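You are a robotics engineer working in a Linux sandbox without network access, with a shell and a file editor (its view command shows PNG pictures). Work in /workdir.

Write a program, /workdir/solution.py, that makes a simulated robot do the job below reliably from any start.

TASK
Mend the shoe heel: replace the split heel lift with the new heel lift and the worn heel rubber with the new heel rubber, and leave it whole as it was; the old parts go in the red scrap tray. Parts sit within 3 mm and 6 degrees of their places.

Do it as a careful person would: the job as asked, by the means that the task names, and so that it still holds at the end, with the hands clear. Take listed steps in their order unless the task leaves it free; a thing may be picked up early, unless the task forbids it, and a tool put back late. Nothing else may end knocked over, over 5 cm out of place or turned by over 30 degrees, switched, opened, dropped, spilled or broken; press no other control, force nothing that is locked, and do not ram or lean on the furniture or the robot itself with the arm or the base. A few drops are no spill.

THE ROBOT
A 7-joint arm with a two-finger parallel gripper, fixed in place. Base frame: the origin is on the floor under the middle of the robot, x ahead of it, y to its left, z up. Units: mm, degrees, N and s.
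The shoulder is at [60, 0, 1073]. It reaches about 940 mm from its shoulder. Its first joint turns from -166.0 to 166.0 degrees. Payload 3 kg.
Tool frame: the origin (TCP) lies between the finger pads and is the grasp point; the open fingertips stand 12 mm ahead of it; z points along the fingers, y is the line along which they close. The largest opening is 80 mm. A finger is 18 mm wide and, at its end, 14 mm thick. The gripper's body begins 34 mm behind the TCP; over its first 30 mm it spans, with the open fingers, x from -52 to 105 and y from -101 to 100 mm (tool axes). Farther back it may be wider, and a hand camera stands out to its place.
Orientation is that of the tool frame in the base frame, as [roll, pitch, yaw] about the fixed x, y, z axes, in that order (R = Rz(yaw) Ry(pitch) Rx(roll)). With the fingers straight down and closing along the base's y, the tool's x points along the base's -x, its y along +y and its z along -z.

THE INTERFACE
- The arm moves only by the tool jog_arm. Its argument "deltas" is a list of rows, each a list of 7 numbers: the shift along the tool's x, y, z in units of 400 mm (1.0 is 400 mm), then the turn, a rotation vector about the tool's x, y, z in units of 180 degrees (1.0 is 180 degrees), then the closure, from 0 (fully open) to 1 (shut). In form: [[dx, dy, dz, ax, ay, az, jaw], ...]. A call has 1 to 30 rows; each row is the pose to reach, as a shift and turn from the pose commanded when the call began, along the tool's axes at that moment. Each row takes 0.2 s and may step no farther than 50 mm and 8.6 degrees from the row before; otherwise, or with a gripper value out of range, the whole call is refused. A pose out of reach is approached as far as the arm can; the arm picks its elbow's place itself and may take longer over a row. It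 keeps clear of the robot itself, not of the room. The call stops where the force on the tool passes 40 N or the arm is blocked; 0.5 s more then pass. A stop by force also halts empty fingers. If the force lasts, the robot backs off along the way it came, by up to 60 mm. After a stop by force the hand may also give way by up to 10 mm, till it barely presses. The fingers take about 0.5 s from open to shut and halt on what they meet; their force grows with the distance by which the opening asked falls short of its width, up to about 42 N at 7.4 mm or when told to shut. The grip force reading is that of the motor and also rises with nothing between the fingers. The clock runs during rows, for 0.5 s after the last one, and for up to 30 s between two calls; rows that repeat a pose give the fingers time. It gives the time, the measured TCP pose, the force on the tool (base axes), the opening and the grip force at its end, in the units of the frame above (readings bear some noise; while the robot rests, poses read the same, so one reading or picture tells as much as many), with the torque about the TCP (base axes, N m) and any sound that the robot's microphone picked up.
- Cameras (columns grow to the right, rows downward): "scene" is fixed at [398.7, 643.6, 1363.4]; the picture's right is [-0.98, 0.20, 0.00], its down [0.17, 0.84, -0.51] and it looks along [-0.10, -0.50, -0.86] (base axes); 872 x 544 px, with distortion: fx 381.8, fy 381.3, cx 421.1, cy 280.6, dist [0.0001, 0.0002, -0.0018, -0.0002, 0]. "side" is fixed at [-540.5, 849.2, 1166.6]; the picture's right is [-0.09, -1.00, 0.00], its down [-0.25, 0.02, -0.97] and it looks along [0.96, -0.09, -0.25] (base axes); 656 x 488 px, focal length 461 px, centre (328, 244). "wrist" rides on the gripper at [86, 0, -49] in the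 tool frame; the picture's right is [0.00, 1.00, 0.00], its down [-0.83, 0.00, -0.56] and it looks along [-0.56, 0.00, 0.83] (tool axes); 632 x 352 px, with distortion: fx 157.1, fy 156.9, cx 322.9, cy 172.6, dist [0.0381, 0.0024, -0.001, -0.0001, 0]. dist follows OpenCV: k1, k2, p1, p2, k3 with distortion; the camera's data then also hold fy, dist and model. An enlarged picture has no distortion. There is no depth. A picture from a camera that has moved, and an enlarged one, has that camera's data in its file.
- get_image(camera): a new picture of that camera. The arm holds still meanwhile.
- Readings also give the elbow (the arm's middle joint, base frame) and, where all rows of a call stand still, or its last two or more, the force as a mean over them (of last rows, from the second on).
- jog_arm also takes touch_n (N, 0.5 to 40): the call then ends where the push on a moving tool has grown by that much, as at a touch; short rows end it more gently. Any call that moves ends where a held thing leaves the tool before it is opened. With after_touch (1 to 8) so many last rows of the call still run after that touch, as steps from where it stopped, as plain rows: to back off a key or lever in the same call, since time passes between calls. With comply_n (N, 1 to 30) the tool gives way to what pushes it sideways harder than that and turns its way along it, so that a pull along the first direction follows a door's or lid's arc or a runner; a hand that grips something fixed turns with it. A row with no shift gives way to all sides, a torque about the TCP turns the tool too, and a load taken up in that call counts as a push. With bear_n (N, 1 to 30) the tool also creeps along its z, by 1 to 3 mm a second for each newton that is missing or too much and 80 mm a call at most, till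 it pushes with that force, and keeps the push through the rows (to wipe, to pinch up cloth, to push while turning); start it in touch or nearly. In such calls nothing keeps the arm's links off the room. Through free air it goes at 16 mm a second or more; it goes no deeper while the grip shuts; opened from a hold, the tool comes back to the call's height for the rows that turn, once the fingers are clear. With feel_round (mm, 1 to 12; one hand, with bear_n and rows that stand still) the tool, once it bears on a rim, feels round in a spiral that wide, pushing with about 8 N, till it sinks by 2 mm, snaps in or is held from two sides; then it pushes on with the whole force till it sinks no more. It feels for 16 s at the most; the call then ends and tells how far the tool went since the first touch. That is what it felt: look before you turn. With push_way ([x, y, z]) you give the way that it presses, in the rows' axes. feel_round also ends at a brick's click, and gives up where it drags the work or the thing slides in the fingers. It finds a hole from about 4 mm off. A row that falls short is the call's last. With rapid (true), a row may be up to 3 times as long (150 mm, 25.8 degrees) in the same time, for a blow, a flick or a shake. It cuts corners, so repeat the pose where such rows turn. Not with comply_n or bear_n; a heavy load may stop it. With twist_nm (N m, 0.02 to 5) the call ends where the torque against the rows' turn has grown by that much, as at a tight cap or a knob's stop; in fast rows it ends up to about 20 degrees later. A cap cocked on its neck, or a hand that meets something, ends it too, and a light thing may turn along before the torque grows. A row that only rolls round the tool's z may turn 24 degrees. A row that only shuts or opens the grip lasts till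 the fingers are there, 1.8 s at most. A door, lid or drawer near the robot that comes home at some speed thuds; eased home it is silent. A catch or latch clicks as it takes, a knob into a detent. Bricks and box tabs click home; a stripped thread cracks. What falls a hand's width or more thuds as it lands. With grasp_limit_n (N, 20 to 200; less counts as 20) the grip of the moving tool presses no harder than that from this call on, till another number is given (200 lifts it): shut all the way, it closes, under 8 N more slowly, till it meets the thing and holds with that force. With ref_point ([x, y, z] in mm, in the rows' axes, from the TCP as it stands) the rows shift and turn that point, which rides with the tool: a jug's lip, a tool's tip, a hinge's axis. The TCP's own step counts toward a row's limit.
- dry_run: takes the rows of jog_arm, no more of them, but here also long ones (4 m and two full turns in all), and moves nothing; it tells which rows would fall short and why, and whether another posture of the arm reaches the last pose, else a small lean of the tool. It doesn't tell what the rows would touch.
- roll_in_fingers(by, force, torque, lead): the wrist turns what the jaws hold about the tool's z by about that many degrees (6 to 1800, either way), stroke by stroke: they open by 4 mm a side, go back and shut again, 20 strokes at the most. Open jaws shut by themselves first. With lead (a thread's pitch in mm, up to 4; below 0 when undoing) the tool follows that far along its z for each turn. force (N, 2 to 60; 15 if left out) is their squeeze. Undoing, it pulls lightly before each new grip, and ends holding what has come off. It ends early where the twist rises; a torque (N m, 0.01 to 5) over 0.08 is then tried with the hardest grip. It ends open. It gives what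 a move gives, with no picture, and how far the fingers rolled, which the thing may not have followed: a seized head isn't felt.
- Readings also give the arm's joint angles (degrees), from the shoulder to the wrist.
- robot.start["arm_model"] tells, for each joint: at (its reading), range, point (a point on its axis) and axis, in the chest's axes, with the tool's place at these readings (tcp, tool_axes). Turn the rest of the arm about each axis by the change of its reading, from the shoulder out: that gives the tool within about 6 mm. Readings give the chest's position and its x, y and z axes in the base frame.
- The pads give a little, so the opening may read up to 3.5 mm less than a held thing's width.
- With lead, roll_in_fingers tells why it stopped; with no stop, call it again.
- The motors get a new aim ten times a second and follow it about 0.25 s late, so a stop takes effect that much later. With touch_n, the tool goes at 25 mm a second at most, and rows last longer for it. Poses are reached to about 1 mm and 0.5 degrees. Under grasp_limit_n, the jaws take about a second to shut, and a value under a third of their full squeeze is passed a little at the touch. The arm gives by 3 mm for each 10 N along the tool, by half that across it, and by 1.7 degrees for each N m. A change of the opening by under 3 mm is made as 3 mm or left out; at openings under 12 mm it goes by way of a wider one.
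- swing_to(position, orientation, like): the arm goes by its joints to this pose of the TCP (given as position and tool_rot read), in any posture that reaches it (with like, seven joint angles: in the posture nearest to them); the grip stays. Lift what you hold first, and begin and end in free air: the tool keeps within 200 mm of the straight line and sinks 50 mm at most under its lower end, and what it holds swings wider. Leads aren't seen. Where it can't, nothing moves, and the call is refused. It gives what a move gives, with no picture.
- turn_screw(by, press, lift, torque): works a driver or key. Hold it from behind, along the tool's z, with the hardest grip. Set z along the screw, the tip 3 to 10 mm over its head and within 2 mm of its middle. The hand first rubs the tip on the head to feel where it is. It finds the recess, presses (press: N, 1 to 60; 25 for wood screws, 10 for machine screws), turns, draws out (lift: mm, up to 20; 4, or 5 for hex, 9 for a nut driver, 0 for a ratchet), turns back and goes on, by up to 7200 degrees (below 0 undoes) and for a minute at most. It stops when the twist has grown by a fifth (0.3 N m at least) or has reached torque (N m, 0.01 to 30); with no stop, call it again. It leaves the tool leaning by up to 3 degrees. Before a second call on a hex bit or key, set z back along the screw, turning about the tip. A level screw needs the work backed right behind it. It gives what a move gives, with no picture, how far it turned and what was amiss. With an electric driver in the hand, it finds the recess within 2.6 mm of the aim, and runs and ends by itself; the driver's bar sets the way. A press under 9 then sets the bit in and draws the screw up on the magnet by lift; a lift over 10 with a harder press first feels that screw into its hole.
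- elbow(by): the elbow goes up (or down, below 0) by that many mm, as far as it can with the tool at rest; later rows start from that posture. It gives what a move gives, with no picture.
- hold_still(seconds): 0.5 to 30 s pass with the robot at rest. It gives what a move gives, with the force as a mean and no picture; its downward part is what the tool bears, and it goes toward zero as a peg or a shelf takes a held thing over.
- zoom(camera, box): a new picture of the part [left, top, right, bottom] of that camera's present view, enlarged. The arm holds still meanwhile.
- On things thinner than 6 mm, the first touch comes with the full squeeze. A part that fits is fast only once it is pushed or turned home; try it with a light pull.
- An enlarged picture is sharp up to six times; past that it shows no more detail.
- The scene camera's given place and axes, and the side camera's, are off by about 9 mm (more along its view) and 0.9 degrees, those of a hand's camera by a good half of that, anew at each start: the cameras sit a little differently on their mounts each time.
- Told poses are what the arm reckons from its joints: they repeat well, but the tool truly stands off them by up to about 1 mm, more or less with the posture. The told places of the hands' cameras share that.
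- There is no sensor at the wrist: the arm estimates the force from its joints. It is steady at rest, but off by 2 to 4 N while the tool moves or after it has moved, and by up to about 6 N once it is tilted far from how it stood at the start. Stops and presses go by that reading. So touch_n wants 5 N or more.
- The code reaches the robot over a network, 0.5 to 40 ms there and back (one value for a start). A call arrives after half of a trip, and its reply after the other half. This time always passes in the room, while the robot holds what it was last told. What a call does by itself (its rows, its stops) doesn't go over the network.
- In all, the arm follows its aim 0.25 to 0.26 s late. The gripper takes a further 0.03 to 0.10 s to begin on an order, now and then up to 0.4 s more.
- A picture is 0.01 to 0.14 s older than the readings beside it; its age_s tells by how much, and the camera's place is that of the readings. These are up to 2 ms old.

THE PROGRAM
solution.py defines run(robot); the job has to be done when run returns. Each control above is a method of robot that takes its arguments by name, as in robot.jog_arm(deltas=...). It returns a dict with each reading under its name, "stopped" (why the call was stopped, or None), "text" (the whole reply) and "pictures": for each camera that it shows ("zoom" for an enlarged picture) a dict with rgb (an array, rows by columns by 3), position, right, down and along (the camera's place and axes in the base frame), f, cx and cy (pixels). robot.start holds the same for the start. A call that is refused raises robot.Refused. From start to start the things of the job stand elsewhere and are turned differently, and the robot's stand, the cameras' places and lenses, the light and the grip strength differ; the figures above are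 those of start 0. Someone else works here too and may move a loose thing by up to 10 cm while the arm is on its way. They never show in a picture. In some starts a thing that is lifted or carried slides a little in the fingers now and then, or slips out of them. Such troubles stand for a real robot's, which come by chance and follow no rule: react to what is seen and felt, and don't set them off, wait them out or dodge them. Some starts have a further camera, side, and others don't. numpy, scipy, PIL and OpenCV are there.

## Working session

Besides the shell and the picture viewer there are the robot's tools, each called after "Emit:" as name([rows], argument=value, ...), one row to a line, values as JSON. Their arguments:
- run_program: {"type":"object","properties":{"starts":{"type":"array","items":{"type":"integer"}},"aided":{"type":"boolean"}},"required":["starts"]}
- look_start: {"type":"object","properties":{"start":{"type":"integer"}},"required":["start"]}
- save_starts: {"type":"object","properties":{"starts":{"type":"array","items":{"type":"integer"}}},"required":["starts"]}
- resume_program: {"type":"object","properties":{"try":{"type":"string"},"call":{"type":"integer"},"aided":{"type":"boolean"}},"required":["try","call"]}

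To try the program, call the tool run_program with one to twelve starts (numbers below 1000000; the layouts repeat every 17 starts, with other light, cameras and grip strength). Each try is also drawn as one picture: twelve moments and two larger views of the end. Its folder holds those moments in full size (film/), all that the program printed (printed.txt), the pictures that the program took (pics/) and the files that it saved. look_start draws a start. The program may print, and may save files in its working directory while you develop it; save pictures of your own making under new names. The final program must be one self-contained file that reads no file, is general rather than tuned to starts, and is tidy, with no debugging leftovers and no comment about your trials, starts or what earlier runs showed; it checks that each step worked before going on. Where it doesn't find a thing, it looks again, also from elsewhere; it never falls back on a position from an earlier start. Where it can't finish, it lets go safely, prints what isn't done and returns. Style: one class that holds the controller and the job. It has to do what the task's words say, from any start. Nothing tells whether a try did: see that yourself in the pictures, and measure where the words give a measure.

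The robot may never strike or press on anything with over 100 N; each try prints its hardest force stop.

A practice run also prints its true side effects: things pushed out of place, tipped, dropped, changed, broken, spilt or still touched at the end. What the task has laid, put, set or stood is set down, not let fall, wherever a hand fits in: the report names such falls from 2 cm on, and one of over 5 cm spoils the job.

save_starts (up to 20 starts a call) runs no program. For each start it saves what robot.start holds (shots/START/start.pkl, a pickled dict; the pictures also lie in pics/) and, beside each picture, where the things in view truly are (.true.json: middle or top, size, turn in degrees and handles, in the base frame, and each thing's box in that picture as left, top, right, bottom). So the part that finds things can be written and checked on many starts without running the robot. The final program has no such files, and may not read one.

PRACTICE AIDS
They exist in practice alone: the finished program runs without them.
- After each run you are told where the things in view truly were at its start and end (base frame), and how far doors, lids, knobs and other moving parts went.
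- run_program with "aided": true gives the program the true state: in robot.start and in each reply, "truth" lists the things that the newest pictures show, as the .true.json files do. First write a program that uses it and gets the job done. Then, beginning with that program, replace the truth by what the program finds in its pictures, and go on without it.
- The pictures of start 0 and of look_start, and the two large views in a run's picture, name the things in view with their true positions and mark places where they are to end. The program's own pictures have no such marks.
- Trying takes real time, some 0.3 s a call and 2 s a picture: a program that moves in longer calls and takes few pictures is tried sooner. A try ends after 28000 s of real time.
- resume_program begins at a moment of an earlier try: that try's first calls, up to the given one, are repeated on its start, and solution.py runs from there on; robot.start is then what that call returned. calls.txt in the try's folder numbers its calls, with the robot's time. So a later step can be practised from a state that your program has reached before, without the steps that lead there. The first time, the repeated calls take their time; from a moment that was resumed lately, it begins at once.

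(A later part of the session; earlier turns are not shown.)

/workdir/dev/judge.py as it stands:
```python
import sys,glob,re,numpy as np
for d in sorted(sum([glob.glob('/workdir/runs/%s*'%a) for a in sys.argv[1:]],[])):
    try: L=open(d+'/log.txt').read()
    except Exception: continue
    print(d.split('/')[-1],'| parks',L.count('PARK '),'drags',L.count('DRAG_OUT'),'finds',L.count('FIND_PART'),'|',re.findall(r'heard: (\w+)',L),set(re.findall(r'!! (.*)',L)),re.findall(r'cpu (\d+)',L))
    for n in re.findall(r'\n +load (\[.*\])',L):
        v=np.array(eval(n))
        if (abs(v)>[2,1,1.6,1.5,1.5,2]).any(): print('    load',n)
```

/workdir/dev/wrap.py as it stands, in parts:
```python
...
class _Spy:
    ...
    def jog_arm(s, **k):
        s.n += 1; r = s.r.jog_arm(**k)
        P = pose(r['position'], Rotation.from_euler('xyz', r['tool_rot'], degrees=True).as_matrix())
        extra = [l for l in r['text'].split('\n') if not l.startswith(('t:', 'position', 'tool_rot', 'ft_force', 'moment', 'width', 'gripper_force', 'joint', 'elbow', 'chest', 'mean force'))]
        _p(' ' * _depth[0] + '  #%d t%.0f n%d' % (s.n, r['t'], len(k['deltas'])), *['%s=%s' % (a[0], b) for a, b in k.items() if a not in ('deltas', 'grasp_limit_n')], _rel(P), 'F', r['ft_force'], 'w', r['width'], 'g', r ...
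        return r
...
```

```bash
cd /workdir/runs; python3 ../dev/judge.py 008; for r in 008_start14 008_start15; do echo "== $r"; grep -n -B9 -A9 "^ *!! .* is not in the fingers" $r/log.txt | awk '!/!!/ || !s++' | grep -vE "!! |spot v" | cut -c1-150 | head -60; done
```

```text
008_start1 | parks 3 drags 0 finds 0 | ['pop', 'snap'] set() ['30']
    load [2.2, -1.1, -0.5, -0.6, -0.2, 12.4]
    load [2.2, -1.1, -0.5, -0.8, -0.0, 12.2]
008_start14 | parks 4 drags 1 finds 3 | ['pop', 'snap'] {'the new heel rubber is not in the fingers', 'the red heel lift is not in the fingers'} ['33']
    load [-0.5, -0.0, -6.8, -0.4, -3.8, -0.1]
    load [-3.7, 0.0, -0.7, -0.1, -0.6, -179.9]
    load [-3.6, 0.0, -0.7, 0.0, -0.5, -179.8]
008_start15 | parks 4 drags 1 finds 4 | ['pop', 'snap'] {'the new heel rubber is not in the fingers', 'the small heel lift does not go down to its seat', 'the red heel lift is not in the fingers', 'the red heel lift does not go down to its seat'} ['37']
    load [10.8, -0.9, 2.6, -0.4, -1.4, 10.7]
    load [10.7, -0.9, 2.6, -0.4, -1.4, 10.6]
    load [-0.5, -0.4, -2.3, 0.1, 0.5, -0.1]
    load [-0.5, -0.4, -2.3, 0.1, 0.5, -0.1]
    load [-0.6, -0.4, -2.2, 0.1, 0.6, -0.1]
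008_start5 | parks 9 drags 5 finds 0 | ['pop'] {'the hand cannot get at the new heel rubber', 'the new heel lift has shifted in the fingers'} ['30']
    load [-1.2, 0.2, -4.1, 1.3, 0.0, -1.0]
    load [-0.1, -0.2, -4.9, 0.2, -4.2, -0.0]
    load [8.9, -3.9, 1.3, 0.3, 0.3, -99.6]
    load [8.4, -3.8, 1.1, 0.7, -0.6, -99.2]
    load [-0.0, -0.1, -5.0, 0.2, -4.9, -0.1]
    load [-0.2, -0.1, -5.2, 0.2, -4.8, -0.1]
008_start7 | parks 4 drags 0 finds 0 | ['pop', 'snap'] {'the red heel lift does not show on the heel'} ['24']
    load [2.0, 0.3, 1.4, 0.0, -0.8, 89.6]
    load [2.2, 0.3, 1.5, -0.2, -0.9, 89.6]
008_start9 | parks 6 drags 0 finds 0 | ['pop'] {'the new heel lift has shifted in the fingers', 'no free place on the mat'} ['39']
    load [10.0, -0.1, -6.3, 0.0, 24.3, 2.6]
    load [10.1, -0.1, -6.3, -0.2, 24.2, 2.7]
== 008_start14
193-  PICK_UP new heel rubber
194-   plan_grasp new heel rubber (-66.1 38.1 -0.4 y121.6 p-0.0 r0.0) -> [(-112.0 20.7 72.6 y19.7 p35.0 r0.0) (-77.4 35.6 16.6 y19.7 p35.0 r0.0) 74.28
195-     #127 t206 n3 (-41.8 -0.5 164.8 y0.1 p0.0 r-0.3) F [-0.9, 0.8, 0.3] w 74.1 g 0.0 
196-     #128 t209 n10 (-112.2 21.0 73.5 y19.5 p34.8 r-0.4) F [0.5, 0.5, -2.7] w 74.1 g 0.0 
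198-     #130 t212 n12 t=10.0 (-84.5 33.9 27.4 y19.3 p34.7 r0.1) F [-0.8, 0.6, -0.4] w 74.1 g 0.1 
199-     #131 t214 n7 t=10.0 (-77.6 35.8 16.5 y19.3 p34.7 r0.2) F [-1.4, 0.9, -0.7] w 74.1 g 0.0 
200-     #132 t215 n3 (-82.1 37.3 23.9 y19.2 p34.9 r-0.5) F [-5.4, 3.3, 11.0] w 0.0 g 32.2 
201-     #133 t217 n3 (-81.9 37.1 23.6 y19.2 p34.8 r-0.4) F [-0.7, 0.0, 2.0] w 79.7 g 0.0 
205-BACK_OFF 
206-   #134 t220 n14 (-73.7 35.6 150.7 y19.2 p35.2 r0.2) F [-0.6, 0.3, -2.5] w 79.7 g 0.1 
207-   #135 t222 n3 (-73.7 35.6 150.6 y19.2 p35.3 r0.2) F [-0.7, 0.2, -2.1] w 79.7 g 0.1 
208-MAKE_HANDY new heel rubber
209- PARK new heel rubber
210-  PICK_UP new heel rubber
211-   plan_grasp new heel rubber (-82.1 37.3 0.0 y45.0 p0.0 r0.0) -> [(-120.9 23.5 73.0 y27.0 p35.0 r0.0) (-86.3 38.3 17.0 y27.0 p35.0 r0.0) 72.33] 0
212-     #136 t224 n3 (-73.7 35.6 150.6 y19.2 p35.3 r0.2) F [-0.6, 0.4, -2.3] w 72.8 g 0.0 
213-     #137 t225 n5 (-121.5 23.0 73.7 y27.0 p34.9 r0.2) F [-1.5, 1.8, -0.8] w 72.8 g 0.0 
--
265-     #170 t284 n9 (-60.0 -101.6 84.3 y-90.1 p-0.1 r0.0) F [-1.3, 3.0, -0.6] w 70.7 g 0.0 
266-     truth new rubber (-165.6 -100.6 4.0 y45.0 p0.0 r0.0)
268-     #172 t287 n12 t=10.0 (-60.2 -102.0 26.4 y-90.1 p-0.1 r0.0) F [-0.2, 1.9, -0.7] w 70.7 g 0.0 
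269-     #173 t289 n7 t=10.0 (-59.8 -102.4 13.8 y-90.1 p-0.1 r0.0) F [-0.9, 1.1, 0.6] w 70.7 g 0.0 
270-     #174 t290 n3 (-59.8 -102.4 13.8 y-89.7 p-0.1 r0.0) F [-1.0, 1.2, 0.6] w 52.1 g 41.1 
271-     #175 t292 n9 (-60.0 -102.1 84.4 y-89.7 p-0.1 r0.0) F [-1.1, 1.0, -1.6] w 0.0 g 29.0 stopped in row 9: the held thing left the tool
272-   CHECK_LOAD 
273-      #176 t294 n3 (-59.9 -102.0 84.4 y-89.7 p-0.1 r0.0) F [-1.0, 1.2, -1.7] w 79.7 g 0.2 
278-BACK_OFF 
279-   #177 t296 n9 (-59.8 -102.3 164.5 y-89.7 p-0.1 r0.0) F [-1.7, 0.9, -2.2] w 79.7 g 0.0 
280-   #178 t298 n3 (-59.8 -102.1 164.8 y-89.7 p-0.1 r0.0) F [-1.7, 1.0, -1.9] w 79.7 g 0.1 
281-REFIT red heel lift
282- PUT_ON red heel lift
283-  PICK_UP red heel lift
284-   plan_grasp red heel lift (-60.0 -102.1 0.0 y45.0 p0.0 r0.0) -> [(-58.6 -100.7 84.0 y-135.0 p0.0 r0.0) (-58.6 -100.7 14.0 y-135.0 p0.0 r0.0) 70.
285-     #179 t299 n3 (-59.8 -102.1 164.8 y-89.7 p-0.1 r0.0) F [-1.6, 0.9, -2.0] w 70.7 g 0.1 
286-     #180 t301 n9 (-58.6 -100.6 83.9 y-135.1 p0.0 r-0.0) F [-3.0, 2.3, 0.7] w 70.7 g 0.1 
== 008_start15
212-  PICK_UP new heel rubber
213-   plan_grasp new heel rubber (-77.3 39.1 -0.5 y-112.9 p0.0 r0.0) -> [(-122.6 14.7 72.5 y25.2 p35.0 r0.0) (-87.9 29.4 16.5 y25.2 p35.0 r0.0) 77.85
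214-     #137 t224 n3 (-42.0 -0.1 164.9 y0.0 p-0.1 r-0.0) F [1.9, -1.1, -1.3] w 77.7 g 0.1 
215-     #138 t226 n11 (-122.8 14.6 72.5 y24.9 p34.9 r-0.2) F [3.6, -2.4, 0.0] w 77.7 g 0.0 
217-     #140 t229 n11 t=10.0 (-95.0 26.2 26.4 y25.3 p34.9 r-0.2) F [0.3, -0.5, 0.7] w 77.7 g 0.0 
218-     #141 t231 n6 t=10.0 (-89.2 28.2 16.0 y25.3 p34.9 r-0.2) F [1.4, -0.4, 1.5] w 77.7 g 0.0 
219-     #142 t233 n3 (-90.2 29.0 19.0 y25.6 p35.3 r0.0) F [-0.8, 1.0, 6.3] w 0.0 g 28.0 
220-     #143 t235 n3 (-90.2 28.8 19.2 y25.7 p35.3 r0.2) F [1.6, 1.0, -1.1] w 79.8 g 0.1 
224-BACK_OFF 
225-   #144 t238 n15 (-89.0 28.3 161.2 y25.7 p35.2 r0.2) F [1.3, -2.0, -1.6] w 79.8 g 0.1 
226-   #145 t239 n3 (-89.1 28.4 161.0 y25.7 p35.3 r0.2) F [1.2, -2.0, -1.5] w 79.8 g 0.0 
227-MAKE_HANDY new heel rubber
228- PARK new heel rubber
229-  PICK_UP new heel rubber
230-   plan_grasp new heel rubber (-90.2 29.0 0.0 y44.8 p0.0 r0.0) -> [(-91.5 31.5 85.6 y26.8 p12.0 r0.0) (-91.5 31.5 15.6 y26.8 p12.0 r0.0) 72.33] 0.
231-     #146 t241 n3 (-89.1 28.4 161.0 y25.7 p35.3 r0.2) F [1.2, -2.1, -1.4] w 71.8 g 0.2 
232-     #147 t243 n6 (-91.4 31.4 85.4 y26.7 p12.0 r0.1) F [0.8, -0.7, -0.8] w 71.8 g 0.2 
--
282-   plan_grasp red heel lift (-195.0 65.0 0.0 y0.0 p0.0 r0.0) -> [(-193.0 65.0 84.0 y0.0 p0.0 r0.0) (-193.0 65.0 14.0 y0.0 p0.0 r0.0) 70.80] 0.1s
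283-     #178 t306 n3 (-217.9 -38.1 80.0 y-10.9 p-1.8 r0.1) F [0.4, -0.7, -2.6] w 71.0 g 0.1 
284-     #179 t308 n6 (-193.3 65.2 83.5 y-0.1 p-0.2 r0.2) F [2.1, -0.9, -1.0] w 71.0 g 0.1 
285-     truth new rubber (-213.3 -39.3 3.8 y-0.2 p0.0 r0.0)
287-     #181 t311 n12 t=10.0 (-192.3 66.0 26.0 y-0.1 p0.2 r-0.1) F [0.9, 0.4, 1.6] w 71.0 g 0.0 
288-     #182 t312 n6 t=10.0 (-192.1 65.5 14.0 y-0.1 p0.2 r-0.1) F [1.4, 0.3, 1.1] w 71.0 g 0.0 
289-     #183 t314 n3 (-192.2 65.4 14.0 y-0.1 p0.2 r-0.1) F [1.4, 0.3, 1.1] w 0.0 g 27.9 
290-     #184 t315 n3 (-192.1 65.5 14.0 y-0.1 p0.2 r-0.1) F [1.3, 0.3, 1.0] w 80.1 g 0.0 
294-BACK_OFF 
295-   #185 t319 n16 (-192.2 65.8 164.8 y-0.2 p0.2 r-0.1) F [0.3, 0.7, 0.2] w 80.1 g 0.0 
296-   #186 t320 n3 (-192.2 65.6 164.5 y-0.1 p0.2 r-0.1) F [0.0, 0.8, 0.6] w 80.1 g 0.1 
297-REFIT red heel lift
298- PUT_ON red heel lift
299-  PICK_UP red heel lift
300-   plan_grasp red heel lift (-192.2 65.4 0.0 y44.8 p0.0 r0.0) -> [(-190.7 66.8 84.0 y-135.2 p0.0 r0.0) (-190.7 66.8 14.0 y-135.2 p0.0 r0.0) 70.80]
301-     #187 t322 n3 (-192.2 65.7 164.5 y-0.1 p-0.2 r0.1) F [-0.4, 1.0, 1.1] w 71.0 g 0.1 
302-     #188 t326 n21 (-190.9 66.8 83.9 y-135.3 p0.2 r0.1) F [1.1, -0.4, -0.3] w 71.0 g 0.1 
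```

```bash
cd /workdir/runs; sed -n '212,262p' 008_start14/log.txt | cut -c1-175; echo ...; sed -n '286,300p' 008_start14/log.txt | cut -c1-175; echo == 15;  grep -nE "truth|DRAG|FIND_PART|plan_|load \[" 008_start15/log.txt | sed -n '/^2[0-9][0-9]/p;/^3[0-9][0-9]/p' | cut -c1-170
```

```text
     #136 t224 n3 (-73.7 35.6 150.6 y19.2 p35.3 r0.2) F [-0.6, 0.4, -2.3] w 72.8 g 0.0 
     #137 t225 n5 (-121.5 23.0 73.7 y27.0 p34.9 r0.2) F [-1.5, 1.8, -0.8] w 72.8 g 0.0 
     truth new rubber (-53.2 37.3 4.0 y135.0 p0.0 r0.0)
   spot v30 new heel rubber (-82.1 37.3 0.0 y45.0 p0.0 r0.0) -> [(-61.9 40.0 0.3 y33.1 p0.0 r0.0) 0.20] 0.0s
   FIND_PART new heel rubber
      #139 t228 n11 (-137.5 37.6 191.0 y-0.2 p-0.1 r0.3) F [-0.3, 2.1, -0.6] w 72.8 g 0.0 
    spot v31 new heel rubber (-82.1 37.3 0.0 y45.0 p0.0 r0.0) -> [(-53.6 38.6 0.4 y134.5 p-0.0 r-0.0) 0.76] 1.2s
   plan_grasp new heel rubber (-53.6 38.6 0.4 y134.5 p-0.0 r-0.0) -> None 1.3s
   DRAG_OUT new heel rubber
    plan_drag new heel rubber (-53.6 38.6 0.4 y134.5 p-0.0 r-0.0) -> [(-99.2 5.1 21.4 y-45.5 p0.0 r-0.0) (-176.4 -15.6 21.4 y-45.5 p0.0 r-0.0)] 0.5s
      #141 t232 n3 (-137.5 37.4 190.9 y-0.2 p-0.1 r0.3) F [-0.2, 2.1, -0.5] w 79.7 g 0.0 
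      #142 t235 n9 (-99.3 4.4 91.7 y-45.3 p-0.0 r0.2) F [1.0, 0.5, -0.1] w 79.7 g 0.0 
      #143 t238 n13 t=10.0 (-99.4 5.0 29.2 y-45.3 p-0.0 r0.2) F [0.9, 2.1, -1.0] w 79.7 g 0.1 
      #144 t241 n12 t=10.0 (-99.4 5.1 21.0 y-46.0 p0.0 r-0.3) F [-0.9, 2.9, 0.9] w 79.7 g 0.2 stopped in row 12: touch
      #145 t242 n4 t=10.0 (-99.2 5.4 21.4 y-45.6 p0.0 r-0.1) F [-3.0, 1.0, -0.6] w 79.7 g 0.1 stopped in row 3: touch
      #146 t247 n20 (-173.6 -14.6 20.8 y-45.5 p-0.2 r-0.4) F [1.2, 0.2, 7.1] w 79.7 g 0.0 
      #147 t247 n1 (-175.0 -14.7 20.8 y-45.9 p-0.1 r-0.6) F [4.0, -3.0, 9.2] w 80.0 g 1.4 
      #148 t249 n7 (-177.3 -16.4 83.8 y-45.1 p0.1 r0.6) F [0.7, 1.7, -1.2] w 79.7 g 0.1 
    FIND_PART new heel rubber
       #149 t252 n9 (-108.2 39.1 189.5 y-0.1 p-0.1 r-0.0) F [-2.0, 2.3, -1.3] w 79.7 g 0.0 
       truth new rubber (-121.8 19.6 4.0 y135.0 p0.0 r0.0)
     spot v32 new heel rubber (-53.6 38.6 0.0 y45.0 p0.0 r0.0) -> [(-121.5 20.3 0.2 y134.3 p-0.0 r0.0) 1.00] 1.0s
   plan_grasp new heel rubber (-121.5 20.3 0.2 y134.3 p-0.0 r0.0) -> [(-118.0 16.7 84.2 y-45.7 p0.0 r0.0) (-118.0 16.7 14.2 y-45.7 p0.0 r0.0) 64.60] 0.1s
     #151 t254 n3 (-108.2 39.0 189.4 y-0.1 p-0.1 r-0.0) F [-2.0, 2.5, -1.5] w 64.8 g 0.0 
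     #152 t257 n9 (-117.6 16.9 84.2 y-45.5 p0.0 r0.4) F [0.8, 0.5, -0.5] w 64.8 g 0.0 
   spot v33 new heel rubber (-121.5 20.3 0.2 y134.3 p-0.0 r0.0) -> [(-121.7 20.1 -0.1 y135.1 p-0.1 r0.0) 1.00] 0.0s
     #154 t260 n12 t=10.0 (-118.5 16.8 26.1 y-45.0 p0.1 r0.4) F [-0.9, 1.1, -1.3] w 64.8 g 0.1 
     #155 t261 n6 t=10.0 (-117.8 16.1 14.4 y-45.0 p0.0 r-0.3) F [-1.8, 0.8, -0.4] w 64.8 g 0.0 
     #156 t263 n3 (-117.8 16.0 14.3 y-45.0 p0.0 r-0.3) F [-1.6, 1.3, -0.3] w 44.3 g 41.2 
     #157 t265 n9 (-117.8 16.2 83.9 y-45.6 p0.4 r0.0) F [0.0, 2.8, -0.7] w 44.3 g 40.9 
   CHECK_LOAD 
      truth new rubber (-121.8 19.6 74.1 y135.0 p0.0 r0.0)
    fit v34 new heel rubber (-121.8 20.2 69.5 y134.6 p-0.4 r0.4) -> [(-121.8 20.3 69.2 y134.6 p-0.3 r0.4) 0.90] 0.0s
    load [-3.7, 0.0, -0.7, -0.1, -0.6, -179.9]
  plan_parking  -> (-165.0 -100.0 0.0 y45.0 p0.0 r0.0) 0.2s
    #159 t268 n14 (-169.1 -104.1 130.2 y-134.8 p0.4 r0.0) F [-0.6, 0.3, -0.5] w 44.3 g 40.4 
    truth new rubber (-165.6 -100.6 120.1 y45.0 p0.0 r0.0)
  SET_DOWN (-165.0 -100.0 0.0 y45.0 p0.0 r0.0) 58.30
   CHECK_LOAD 
    fit v36 new heel rubber (-165.1 -100.0 115.3 y45.3 p-0.3 r0.4) -> [(-165.1 -100.1 115.3 y45.4 p-0.4 r0.4) 0.96] 0.0s
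    load [-3.6, 0.0, -0.7, 0.0, -0.5, -179.8]
     #162 t269 n1 (-168.5 -103.8 129.8 y-135.2 p-0.1 r0.1) F [0.4, 2.2, -0.9] w 44.3 g 40.9 
     #163 t270 n4 (-169.3 -103.4 60.2 y-135.2 p-0.1 r0.2) F [-1.1, 2.4, 0.3] w 44.3 g 40.6 
     #164 t272 n7 t=10.0 (-168.9 -103.8 29.3 y-135.2 p-0.1 r0.1) F [-0.3, 1.3, -1.1] w 43.7 g 39.0 
     #165 t276 n11 t=10.0 (-169.4 -104.0 16.6 y-135.3 p-0.3 r0.1) F [-0.9, 2.4, 0.6] w 43.7 g 39.1 stopped in row 11: touch
     #166 t277 n3 t=10.0 (-168.9 -103.6 16.4 y-135.3 p0.3 r0.1) F [-2.1, 0.7, 4.8] w 43.7 g 38.8 
     #167 t278 n3 (-168.6 -103.6 16.4 y-135.3 p0.4 r0.0) F [-1.3, 0.6, -0.8] w 58.9 g 0.1 
     #168 t280 n7 (-169.0 -104.7 80.3 y-135.0 p0.1 r-0.1) F [-1.3, 1.7, -2.3] w 58.9 g 0.1 
REFIT red heel lift
 PUT_ON red heel lift
  PICK_UP red heel lift
...
     #180 t301 n9 (-58.6 -100.6 83.9 y-135.1 p0.0 r-0.0) F [-3.0, 2.3, 0.7] w 70.7 g 0.1 
     truth red lift (-58.8 -92.8 4.0 y-89.0 p0.0 r0.0)
   spot v38 red heel lift (-60.0 -102.1 0.0 y45.0 p0.0 r0.0) -> [(-57.7 -91.5 0.3 y38.1 p0.0 r0.0) 0.13] 0.0s
   FIND_PART red heel lift
      #182 t306 n21 (-114.8 -101.8 190.4 y0.1 p-0.1 r-0.0) F [0.9, 1.3, -0.7] w 70.7 g 0.0 
    spot v39 red heel lift (-60.0 -102.1 0.0 y45.0 p0.0 r0.0) -> [(-59.0 -95.7 -0.0 y-89.6 p-0.0 r-0.0) 0.89] 1.1s
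   plan_grasp red heel lift (-59.0 -95.7 -0.0 y-89.6 p-0.0 r-0.0) -> [(-59.0 -97.7 84.0 y-89.6 p-0.0 r0.0) (-59.0 -97.7 14.0 y-89.6 p-0.0 r0.0) 70.80] 0.1s
     #184 t308 n3 (-114.8 -102.0 190.3 y0.0 p-0.1 r-0.0) F [1.0, 1.4, -0.8] w 70.7 g 0.0 
     #185 t312 n14 (-59.2 -97.4 84.6 y-89.5 p0.2 r0.1) F [-1.3, 1.2, 0.7] w 70.7 g 0.1 
   spot v40 red heel lift (-59.0 -95.7 -0.0 y-89.6 p-0.0 r-0.0) -> [(-59.3 -95.6 -0.5 y-89.5 p0.0 r-0.0) 1.00] 0.1s
     #187 t315 n12 t=10.0 (-58.9 -97.2 25.8 y-89.5 p0.2 r0.1) F [0.6, 0.9, 0.2] w 70.7 g 0.0 
     #188 t316 n6 t=10.0 (-58.8 -97.4 14.0 y-89.4 p0.2 r0.1) F [-0.4, -0.8, 1.2] w 70.7 g 0.1 
     #189 t318 n3 (-59.5 -97.4 14.2 y-89.3 p-0.3 r-0.3) F [-1.9, 2.7, 0.5] w 51.8 g 41.2 
     #190 t320 n9 (-59.2 -98.4 83.7 y-89.7 p-0.0 r0.0) F [-2.9, 2.4, -3.4] w 51.8 g 41.1 
   CHECK_LOAD 
== 15
200:   load [-1.1, -0.4, -1.0, -0.1, 0.4, -0.0]
208:   truth new lift (-3.9 -0.4 87.8 y-0.2 p0.0 r0.0)
213:   plan_grasp new heel rubber (-77.3 39.1 -0.5 y-112.9 p0.0 r0.0) -> [(-122.6 14.7 72.5 y25.2 p35.0 r0.0) (-87.9 29.4 16.5 y25.2 p35.0 r0.0) 77.85] 1.9s
230:   plan_grasp new heel rubber (-90.2 29.0 0.0 y44.8 p0.0 r0.0) -> [(-91.5 31.5 85.6 y26.8 p12.0 r0.0) (-91.5 31.5 15.6 y26.8 p12.0 r0.0) 72.33] 0.3s
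233:     truth new rubber (-52.5 44.3 3.8 y-117.2 p0.0 r0.0)
235:   FIND_PART new heel rubber
238:   plan_grasp new heel rubber (-53.7 45.5 0.0 y-116.8 p0.0 r-0.0) -> None 1.5s
239:   DRAG_OUT new heel rubber
240:    plan_drag new heel rubber (-53.7 45.5 0.0 y-116.8 p0.0 r-0.0) -> [(-97.4 26.4 21.1 y123.2 p-0.0 r-0.0) (-174.7 6.0 21.1 y123.2 p-0.0 r-0.0)] 0.7s
249:    FIND_PART new heel rubber
251:       truth new rubber (-120.4 27.6 3.8 y-116.2 p0.0 r0.0)
253:   plan_grasp new heel rubber (-121.1 27.9 -0.5 y-115.5 p-0.0 r0.0) -> [(-120.4 23.7 83.5 y-145.5 p-0.0 r-0.0) (-120.4 23.7 13.5 y-145.5 p-0.0 r-0.0) 75.88] 0.2s
262:      truth new rubber (-124.7 20.5 73.8 y-135.2 p0.0 r0.0)tilt1
265:    load [10.8, -0.9, 2.6, -0.4, -1.4, 10.7]
266:  plan_parking  -> (-210.0 -40.0 0.0 y0.0 p0.0 r0.0) 0.2s
268:    truth new rubber (-212.6 -40.0 118.8 y-0.2 p0.0 r0.0)tilt2
272:    load [10.7, -0.9, 2.6, -0.4, -1.4, 10.6]
282:   plan_grasp red heel lift (-195.0 65.0 0.0 y0.0 p0.0 r0.0) -> [(-193.0 65.0 84.0 y0.0 p0.0 r0.0) (-193.0 65.0 14.0 y0.0 p0.0 r0.0) 70.80] 0.1s
285:     truth new rubber (-213.3 -39.3 3.8 y-0.2 p0.0 r0.0)
300:   plan_grasp red heel lift (-192.2 65.4 0.0 y44.8 p0.0 r0.0) -> [(-190.7 66.8 84.0 y-135.2 p0.0 r0.0) (-190.7 66.8 14.0 y-135.2 p0.0 r0.0) 70.80] 0.1s
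303:     truth red lift (-249.0 57.7 3.8 y-0.2 p0.0 r0.0)
305:   FIND_PART red heel lift
308:   plan_grasp red heel lift (-245.8 59.3 1.3 y0.6 p0.1 r0.0) -> [(-243.9 59.3 85.3 y0.6 p0.1 r-0.0) (-243.9 59.3 15.3 y0.6 p0.1 r-0.0) 70.80] 0.1s
317:      truth red lift (-247.6 59.1 72.8 y-0.2 p0.0 r0.0)
319:    load [-0.5, -0.4, -2.3, 0.1, 0.5, -0.1]
321:    truth red lift (-46.3 -0.3 151.8 y-0.2 p0.0 r0.0)tilt1
327:     truth red lift (-2.5 -0.4 127.8 y-0.2 p0.0 r0.0)
329:   load [-0.5, -0.4, -2.3, 0.1, 0.5, -0.1]
342:    truth red lift (-46.3 -0.3 152.8 y-0.2 p0.0 r0.0)tilt1
348:     truth red lift (-1.7 0.3 127.8 y-0.2 p0.0 r0.0)
350:   load [-0.6, -0.4, -2.2, 0.1, 0.6, -0.1]
358:   truth red lift (-2.5 -0.4 95.8 y-0.2 p0.0 r0.0)
363:   plan_grasp small heel lift (-105.0 -70.0 0.0 y0.0 p0.0 r0.0) -> [(-103.0 -70.0 84.0 y0.0 p0.0 r0.0) (-103.0 -70.0 14.0 y0.0 p0.0 r0.0) 67.70] 0.1s
372:      truth small lift (-105.9 -70.8 73.8 y-0.2 p0.0 r0.0)
374:    load [-0.3, -0.4, -0.6, 0.2, 0.2, -0.2]
376:    truth small lift (-46.3 -0.3 154.8 y-0.2 p0.0 r0.0)
382:     truth small lift (-1.7 0.3 128.8 y-0.2 p0.0 r0.0)tilt1
384:   load [-0.2, -0.4, -0.5, 0.3, 0.1, -0.1]
397:    truth small lift (-45.6 -1.0 153.8 y-0.2 p0.0 r0.0)
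```

```bash
cd /workdir/runs; sed -n '324,337p;351,357p;380,392p;405,414p;428,437p' 008_start15/log.txt | grep -v "!!" | cut -c1-150; echo == 9; grep -A60 "^REFIT new heel lift" 008_start9/log.txt | head -75 | grep -vE "spot v.*p-?[1-5][0-9]\.[0-9] r.*->" | cut -c1-170 | head -48; grep plan_parking 008_start9/log.txt
```

```text
    #202 t348 n4 (3.0 0.3 156.4 y0.2 p0.5 r0.1) F [-0.9, 0.2, -2.3] w 51.8 g 37.1 
    #203 t349 n7 (2.5 -0.0 139.5 y0.2 p0.5 r0.1) F [0.9, 0.7, -0.1] w 51.8 g 37.4 
  CHECK_LOAD 
     truth red lift (-2.5 -0.4 127.8 y-0.2 p0.0 r0.0)
   fit v45 red heel lift (0.2 -0.1 123.1 y0.0 p0.0 r0.2) -> [(0.1 -0.0 123.2 y0.1 p0.1 r0.2) 0.95] 0.0s
   load [-0.5, -0.4, -2.3, 0.1, 0.5, -0.1]
    #205 t350 n2 (2.2 0.4 135.0 y0.2 p0.5 r0.1) F [0.9, 0.1, -0.7] w 51.8 g 36.7 
    #206 t351 n2 (2.2 0.3 132.4 y-0.3 p0.5 r0.1) F [1.4, 0.2, -0.4] w 51.8 g 37.1 
    #207 t353 n8 t=10.0 (2.1 0.7 127.5 y0.2 p0.4 r0.1) F [-1.8, -2.0, 4.9] w 51.8 g 37.2 
    #208 t355 n10 t=12.0 (2.4 0.5 127.5 y0.2 p0.5 r0.1) F [-0.5, -1.3, 1.4] w 51.8 g 36.7 stopped in row 4: touch
    #209 t356 n6 (3.2 0.1 148.2 y0.2 p0.5 r0.1) F [0.3, -0.3, -2.7] w 51.8 g 36.9 
BACK_OFF 
    #216 t363 n2 (2.3 1.2 134.6 y0.1 p0.3 r-0.2) F [-0.4, -1.3, 0.3] w 51.8 g 36.7 
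    #217 t364 n2 (2.8 -0.4 132.5 y-0.4 p0.6 r0.2) F [0.7, 0.2, 0.7] w 51.8 g 36.9 
    #218 t366 n8 t=10.0 (1.8 0.1 124.5 y0.1 p0.6 r0.2) F [0.9, -0.8, 0.1] w 51.8 g 37.3 
    #219 t369 n10 t=12.0 (1.9 0.1 107.5 y0.1 p0.5 r0.1) F [0.6, -0.8, 2.8] w 51.8 g 37.3 
    #220 t370 n3 (2.3 0.2 106.2 y0.1 p0.5 r0.1) F [0.9, 0.2, -0.2] w 65.8 g 0.1 
    #221 t372 n5 (2.5 0.4 152.1 y0.2 p0.5 r0.1) F [-0.8, -0.3, -1.5] w 65.8 g 0.1 
   #222 t373 n4 (-42.3 0.3 165.1 y0.1 p0.2 r-0.1) F [0.1, -1.2, -1.5] w 65.8 g 0.1 
    #235 t390 n7 (2.3 0.8 139.0 y0.2 p0.4 r0.2) F [-0.1, 0.0, 0.3] w 48.6 g 37.4 
  CHECK_LOAD 
     truth small lift (-1.7 0.3 128.8 y-0.2 p0.0 r0.0)tilt1
   fit v52 small heel lift (0.4 0.4 124.3 y0.0 p0.2 r0.1) -> [(0.5 0.4 124.3 y0.1 p0.4 r0.2) 0.92] 0.0s
   load [-0.2, -0.4, -0.5, 0.3, 0.1, -0.1]
    #237 t391 n2 (2.2 0.4 132.4 y0.2 p-0.1 r0.5) F [0.0, -0.5, -0.9] w 48.6 g 37.2 
    #238 t392 n2 (1.9 0.4 130.6 y-0.3 p-0.3 r0.0) F [0.7, -0.3, -0.2] w 48.6 g 37.0 
    #239 t394 n8 t=10.0 (2.1 0.8 126.0 y-0.2 p0.2 r0.2) F [-0.1, -2.5, 6.8] w 48.6 g 37.2 
    #240 t396 n6 t=12.0 (2.0 0.5 125.5 y0.0 p0.0 r0.3) F [-0.7, -1.7, 1.6] w 48.6 g 36.9 stopped in row 4: touch
    #241 t397 n6 (2.7 0.1 146.8 y-0.1 p-0.0 r0.2) F [0.4, -1.4, -1.7] w 48.6 g 36.9 
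BACK_OFF 
   load [-0.3, -0.4, -0.5, 0.2, 0.3, -0.0]
    #248 t404 n2 (2.1 0.3 132.9 y0.0 p0.3 r0.4) F [0.8, -0.4, 1.2] w 48.6 g 37.0 
    #249 t405 n2 (2.2 0.6 130.4 y-0.1 p0.4 r-0.1) F [0.5, -0.5, -0.8] w 48.6 g 37.4 
    #250 t407 n8 t=10.0 (2.1 0.8 126.0 y0.2 p0.3 r0.4) F [-1.4, -2.8, 6.6] w 48.6 g 36.9 
    #251 t408 n6 t=12.0 (2.0 0.6 125.8 y0.1 p0.3 r0.2) F [0.0, -0.8, -0.3] w 48.6 g 37.2 stopped in row 4: touch
    #252 t410 n6 (2.2 1.1 147.1 y0.1 p0.3 r0.3) F [0.6, 0.2, -2.3] w 48.6 g 37.4 
BACK_OFF 
   #253 t411 n2 (2.1 0.6 165.2 y0.1 p0.3 r0.2) F [0.3, 1.3, -2.3] w 48.6 g 37.0 
    #260 t418 n2 (2.1 0.3 130.0 y0.0 p0.3 r-0.2) F [1.7, 0.4, 0.2] w 48.6 g 36.8 
    #261 t420 n7 t=10.0 (2.1 0.2 123.0 y0.0 p0.1 r0.5) F [0.9, 0.2, 0.3] w 48.6 g 36.9 
    #262 t421 n6 t=12.0 (2.0 0.2 114.0 y0.0 p0.1 r0.3) F [1.4, -0.6, 3.0] w 48.6 g 36.8 
    #263 t422 n3 (2.1 0.4 113.2 y0.0 p0.1 r0.3) F [2.3, 0.2, 0.3] w 62.6 g 0.1 
    #264 t424 n4 (1.2 0.3 150.5 y0.0 p0.1 r0.3) F [0.4, 0.3, -0.4] w 62.6 g 0.2 
   #265 t425 n4 (-42.2 0.6 164.9 y0.0 p0.2 r0.3) F [2.6, 1.3, -1.5] w 62.6 g 0.0 
   truth small lift (-1.7 0.3 103.8 y-0.2 p0.0 r0.0)
 fit v57 small heel lift (0.0 0.0 100.0 y0.0 p0.0 r0.0) -> [(0.0 0.4 99.8 y0.0 p-0.2 r0.2) 1.00] 0.0s
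REFIT new heel rubber
 PUT_ON new heel rubber
== 9
REFIT new heel lift
 PUT_ON new heel lift
  PICK_UP new heel lift
   plan_grasp new heel lift (-71.8 49.6 -0.9 y33.0 p-0.0 r-0.0) -> [(-110.6 39.8 78.7 y15.0 p24.0 r0.0) (-80.9 49.6 15.7 y15.0 p24.0 r0.0) 80.00] 1.1s
     #106 t173 n3 (250.4 -34.9 129.8 y0.3 p0.0 r-0.1) F [0.4, -0.4, 0.0] w 79.8 g 0.0 
     #107 t177 n20 (-110.8 39.4 78.5 y15.3 p24.0 r0.2) F [1.3, 2.1, 0.8] w 79.8 g 0.0 
   spot v24 new heel lift (-71.8 49.6 -0.9 y33.0 p-0.0 r-0.0) -> [(-73.8 48.7 0.2 y33.1 p-0.0 r-0.0) 1.00] 0.1s
     #109 t180 n12 t=10.0 (-87.4 46.8 26.6 y15.3 p24.0 r0.2) F [1.4, 2.0, 0.2] w 79.8 g 0.0 
     #110 t182 n6 t=10.0 (-82.8 48.3 15.8 y15.3 p24.0 r0.2) F [0.4, 2.1, 1.1] w 79.8 g 0.1 
     #111 t183 n3 (-82.8 48.2 15.8 y15.3 p24.0 r0.1) F [0.2, 1.4, 0.1] w 54.6 g 33.2 
     #112 t186 n9 (-111.1 39.4 78.9 y15.3 p24.0 r0.2) F [0.6, 1.3, -0.2] w 54.6 g 33.2 
   CHECK_LOAD 
      truth new lift (-99.7 42.4 66.9 y17.9 p0.0 r0.0)tilt1
    fit v25 new heel lift (-101.8 40.0 63.0 y33.1 p0.0 r-0.2) -> [(-102.1 40.4 63.4 y34.8 p-8.1 r-2.8) 0.09] 0.0s
    spot v25 new heel lift (-101.8 40.0 63.0 y33.1 p0.0 r-0.2) -> [(-95.7 43.5 63.3 y17.8 p-0.3 r-0.7) 0.59] 0.3s
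    load [10.0, -0.1, -6.3, 0.0, 24.3, 2.6]
    #114 t191 n14 (-42.0 0.1 164.8 y-0.2 p0.0 r-0.1) F [-0.3, 0.1, 0.6] w 54.6 g 32.8 
    truth new lift (-36.8 0.5 149.9 y2.9 p0.0 r0.0)tilt24
  fit v26 broad heel lift (-0.0 0.0 76.0 y-0.0 p0.0 r0.0) -> [(0.1 0.4 76.4 y-0.3 p0.7 r0.4) 0.89] 0.0s
  fit_edges v26 pin_edges (-0.0 0.0 0.0 y-0.0 p0.0 r0.0) -> [(-0.1 -0.1 -0.0 y-0.1 p0.0 r0.0) 0.92] 0.0s
    #116 t192 n6 (-16.1 0.7 156.1 y-2.7 p24.3 r-0.5) F [0.2, 2.3, 1.9] w 54.6 g 33.1 
    #117 t194 n7 (-15.5 0.0 138.9 y-2.7 p24.3 r-0.5) F [1.7, 1.6, 1.1] w 54.6 g 33.1 
  CHECK_LOAD 
     truth new lift (-4.3 0.5 127.9 y-0.1 p0.0 r0.0)
   fit v27 new heel lift (0.3 -0.4 123.8 y0.1 p0.0 r-0.1) -> [(0.3 -0.4 123.8 y0.1 p0.2 r-0.3) 0.91] 0.0s
   load [10.1, -0.1, -6.3, -0.2, 24.2, 2.7]
  !! the new heel lift has shifted in the fingers
 !! the new heel lift has shifted in the fingers
BACK_OFF 
   #119 t196 n3 (-15.8 0.1 165.6 y-2.7 p24.3 r-0.5) F [0.3, 1.8, -1.0] w 54.6 g 33.1 
REFIT new heel lift
 PUT_ON new heel lift
  PARK new heel lift
   plan_parking  -> (-270.0 -55.0 0.0 y-0.0 p0.0 r0.0) 0.4s
     #120 t198 n10 (-285.7 -53.5 130.2 y-2.6 p24.0 r-0.2) F [0.4, 2.3, 0.3] w 54.6 g 32.5 
     truth new lift (-274.5 -54.2 118.9 y-0.1 p0.0 r0.0)tilt1
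   plan_parking  -> (-285.0 50.0 0.0 y-0.0 p0.0 r0.0) 0.6s
     #122 t201 n6 (-300.0 51.8 130.1 y-2.7 p24.2 r0.0) F [0.6, 2.5, 0.9] w 54.6 g 33.2 
     truth new lift (-289.2 51.2 118.9 y-0.1 p0.0 r0.0)tilt1
   plan_parking  -> (-225.0 -70.0 0.0 y-90.0 p0.0 r0.0) 2.5s
     #124 t207 n14 (-224.1 -54.9 130.9 y-92.5 p24.1 r-0.0) F [0.3, 2.0, 1.3] w 54.6 g 33.3 
     truth new lift (-225.0 -65.6 119.9 y-90.1 p0.0 r0.0)tilt1
   !! no free place on the mat
  !! no free place on the mat
 !! no free place on the mat
BACK_OFF 
   #126 t211 n4 (-224.6 -55.0 165.1 y-92.5 p24.1 r-0.0) F [0.7, 2.0, 0.6] w 54.6 g 32.6 
REFIT new heel lift
 plan_parking  -> (-180.0 5.0 0.0 y-0.0 p0.0 r0.0) 0.2s
 plan_parking  -> (-45.0 -100.0 0.0 y-90.0 p0.0 r0.0) 0.2s
   plan_parking  -> (-270.0 -55.0 0.0 y-0.0 p0.0 r0.0) 0.4s
   plan_parking  -> (-285.0 50.0 0.0 y-0.0 p0.0 r0.0) 0.6s
   plan_parking  -> (-225.0 -70.0 0.0 y-90.0 p0.0 r0.0) 2.5s
```

```bash
cd /workdir && cat > solution.py <<'E'
def run(robot):
    r = robot.jog_arm(deltas=[[0,0,0,0,0,0,1]]*5, bear_n=12, feel_round=2, grasp_limit_n=40)
    print(robot.start['position'], robot.start['t'], r['position'], r['t'], r['ft_force'], r['stopped'], [l for l in r['text'].split('\n') if not l.startswith(('joint','chest','elbow','posi','tool','mom','ft_'))])
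    print(r.keys())
E
cd dev; grep -E "matches v. leaflet|plan_drag|plan_grasp" ../runs/008_start5/log.txt | head -9 | cut -c1-190; python3 vw.py 008_start5 8,9 1.3 2
```

```text
 matches v7 leaflet [[215.0, -10.0], [21 -> [[1.01 (18.0 146.0 0.0 y-0.0 p0.0 r0.0)]] 0.7s
 matches v8 leaflet [[215.0, -10.0], [21 -> [[0.94 (24.0 146.0 0.0 y-0.0 p0.0 r0.0)]] 0.6s
 matches v9 leaflet [[215.0, -10.0], [21 -> [[0.99 (30.0 144.0 0.0 y-0.0 p0.0 r0.0)]] 0.7s
   plan_grasp new heel lift (-133.2 76.5 -4.1 y153.3 p-0.1 r0.2) -> [(-134.0 74.1 79.9 y-92.7 p0.2 r-0.0) (-134.0 74.1 9.9 y-92.7 p0.2 r-0.0) 80.00] 0.6s
   plan_grasp new heel lift (-255.0 -100.0 0.0 y-0.0 p0.0 r0.0) -> [(-253.0 -100.0 84.0 y-0.0 p0.0 r0.0) (-253.0 -100.0 14.0 y-0.0 p0.0 r0.0) 73.80] 0.1s
   plan_grasp new heel lift (-255.0 -100.0 0.0 y-0.0 p0.0 r0.0) -> [(-253.0 -100.0 84.0 y-0.0 p0.0 r0.0) (-253.0 -100.0 14.0 y-0.0 p0.0 r0.0) 73.80] 0.1s
   plan_grasp new heel rubber (147.4 238.3 0.1 y-165.2 p0.0 r0.0) -> None 0.3s
    plan_drag new heel rubber (147.4 238.3 0.1 y-165.2 p0.0 r0.0) -> None 0.0s
   plan_grasp new heel rubber (147.4 238.3 0.1 y-165.2 p0.0 r0.0) -> None 0.3s
```

Emit:
resume_program(try="008_start15", call=208)

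```text
start 15: the program ran to its end; ended at 358 s after 1 calls; force stops 0; side effects: heel lift is still touched; picture: runs/009_start15/film.png
truly, at the start (base frame, mm): broad heel lift middle [305.0, 463.0, 820.0], turned -45.0 degrees; new heel lift middle [112.0, 593.0, 744.0], turned 77.0 degrees; red heel lift middle [306.0, 461.0, 836.0], turned -45.0 degrees; small heel lift middle [307.0, 461.0, 844.0], turned -45.0 degrees; new heel rubber middle [281.0, 542.0, 744.0], turned -158.0 degrees; split heel lift middle [306.0, 462.0, 828.0], turned -45.0 degrees; worn heel rubber middle [308.0, 460.0, 853.0], turned -45.0 degrees; red scrap tray top [501.0, 218.0, 744.0], turned -45.0 degrees
truly, at the end (base frame, mm): broad heel lift middle [305.0, 463.0, 820.0], turned -45.0 degrees; new heel lift middle [306.0, 463.0, 828.0], turned -45.0 degrees; red heel lift middle [307.0, 461.0, 836.0], turned -45.0 degrees; small heel lift middle [184.0, 485.0, 744.0], turned -45.0 degrees; new heel rubber middle [130.0, 582.0, 744.0], turned -45.0 degrees; split heel lift middle [477.0, 208.0, 748.0], turned -90.0 degrees; worn heel rubber middle [527.0, 246.0, 748.0], turned -90.0 degrees; red scrap tray top [501.0, 218.0, 744.0], turned -45.0 degrees; heel leaflet middle [537.0, 551.0, 873.0], turned -46.0 degrees; red scrap tray middle [501.0, 218.0, 754.0], turned -45.0 degrees
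[311.0, 458.1, 867.9] 354.8 [310.2, 458.1, 847.6] 357.9 [0.1, 1.1, 0.4] stopped in row 5: it sank and bears again, or is held from two sides; the commanded pose is now the measured one ['t: 357.9', 'mean force: [-0.69, -0.31, 5.21]', 'width: 51.8', 'gripper_force: 36.8', 'the tool went since the first touch: [-0.6, -0.3, -19.8]', 'stopped in row 5: it sank and bears again, or is held from two sides; the commanded pose is now the measured one']
dict_keys(['stopped', 'text', 't', 'position', 'tool_rot', 'ft_force', 'mean force', 'moment', 'width', 'gripper_force', 'joint angles', 'elbow', "joints allow a turn about the tool's z of", 'the tool went since the first touch', 'chest position', 'chest axes', 'stopped in row 5', 'pictures'])
```

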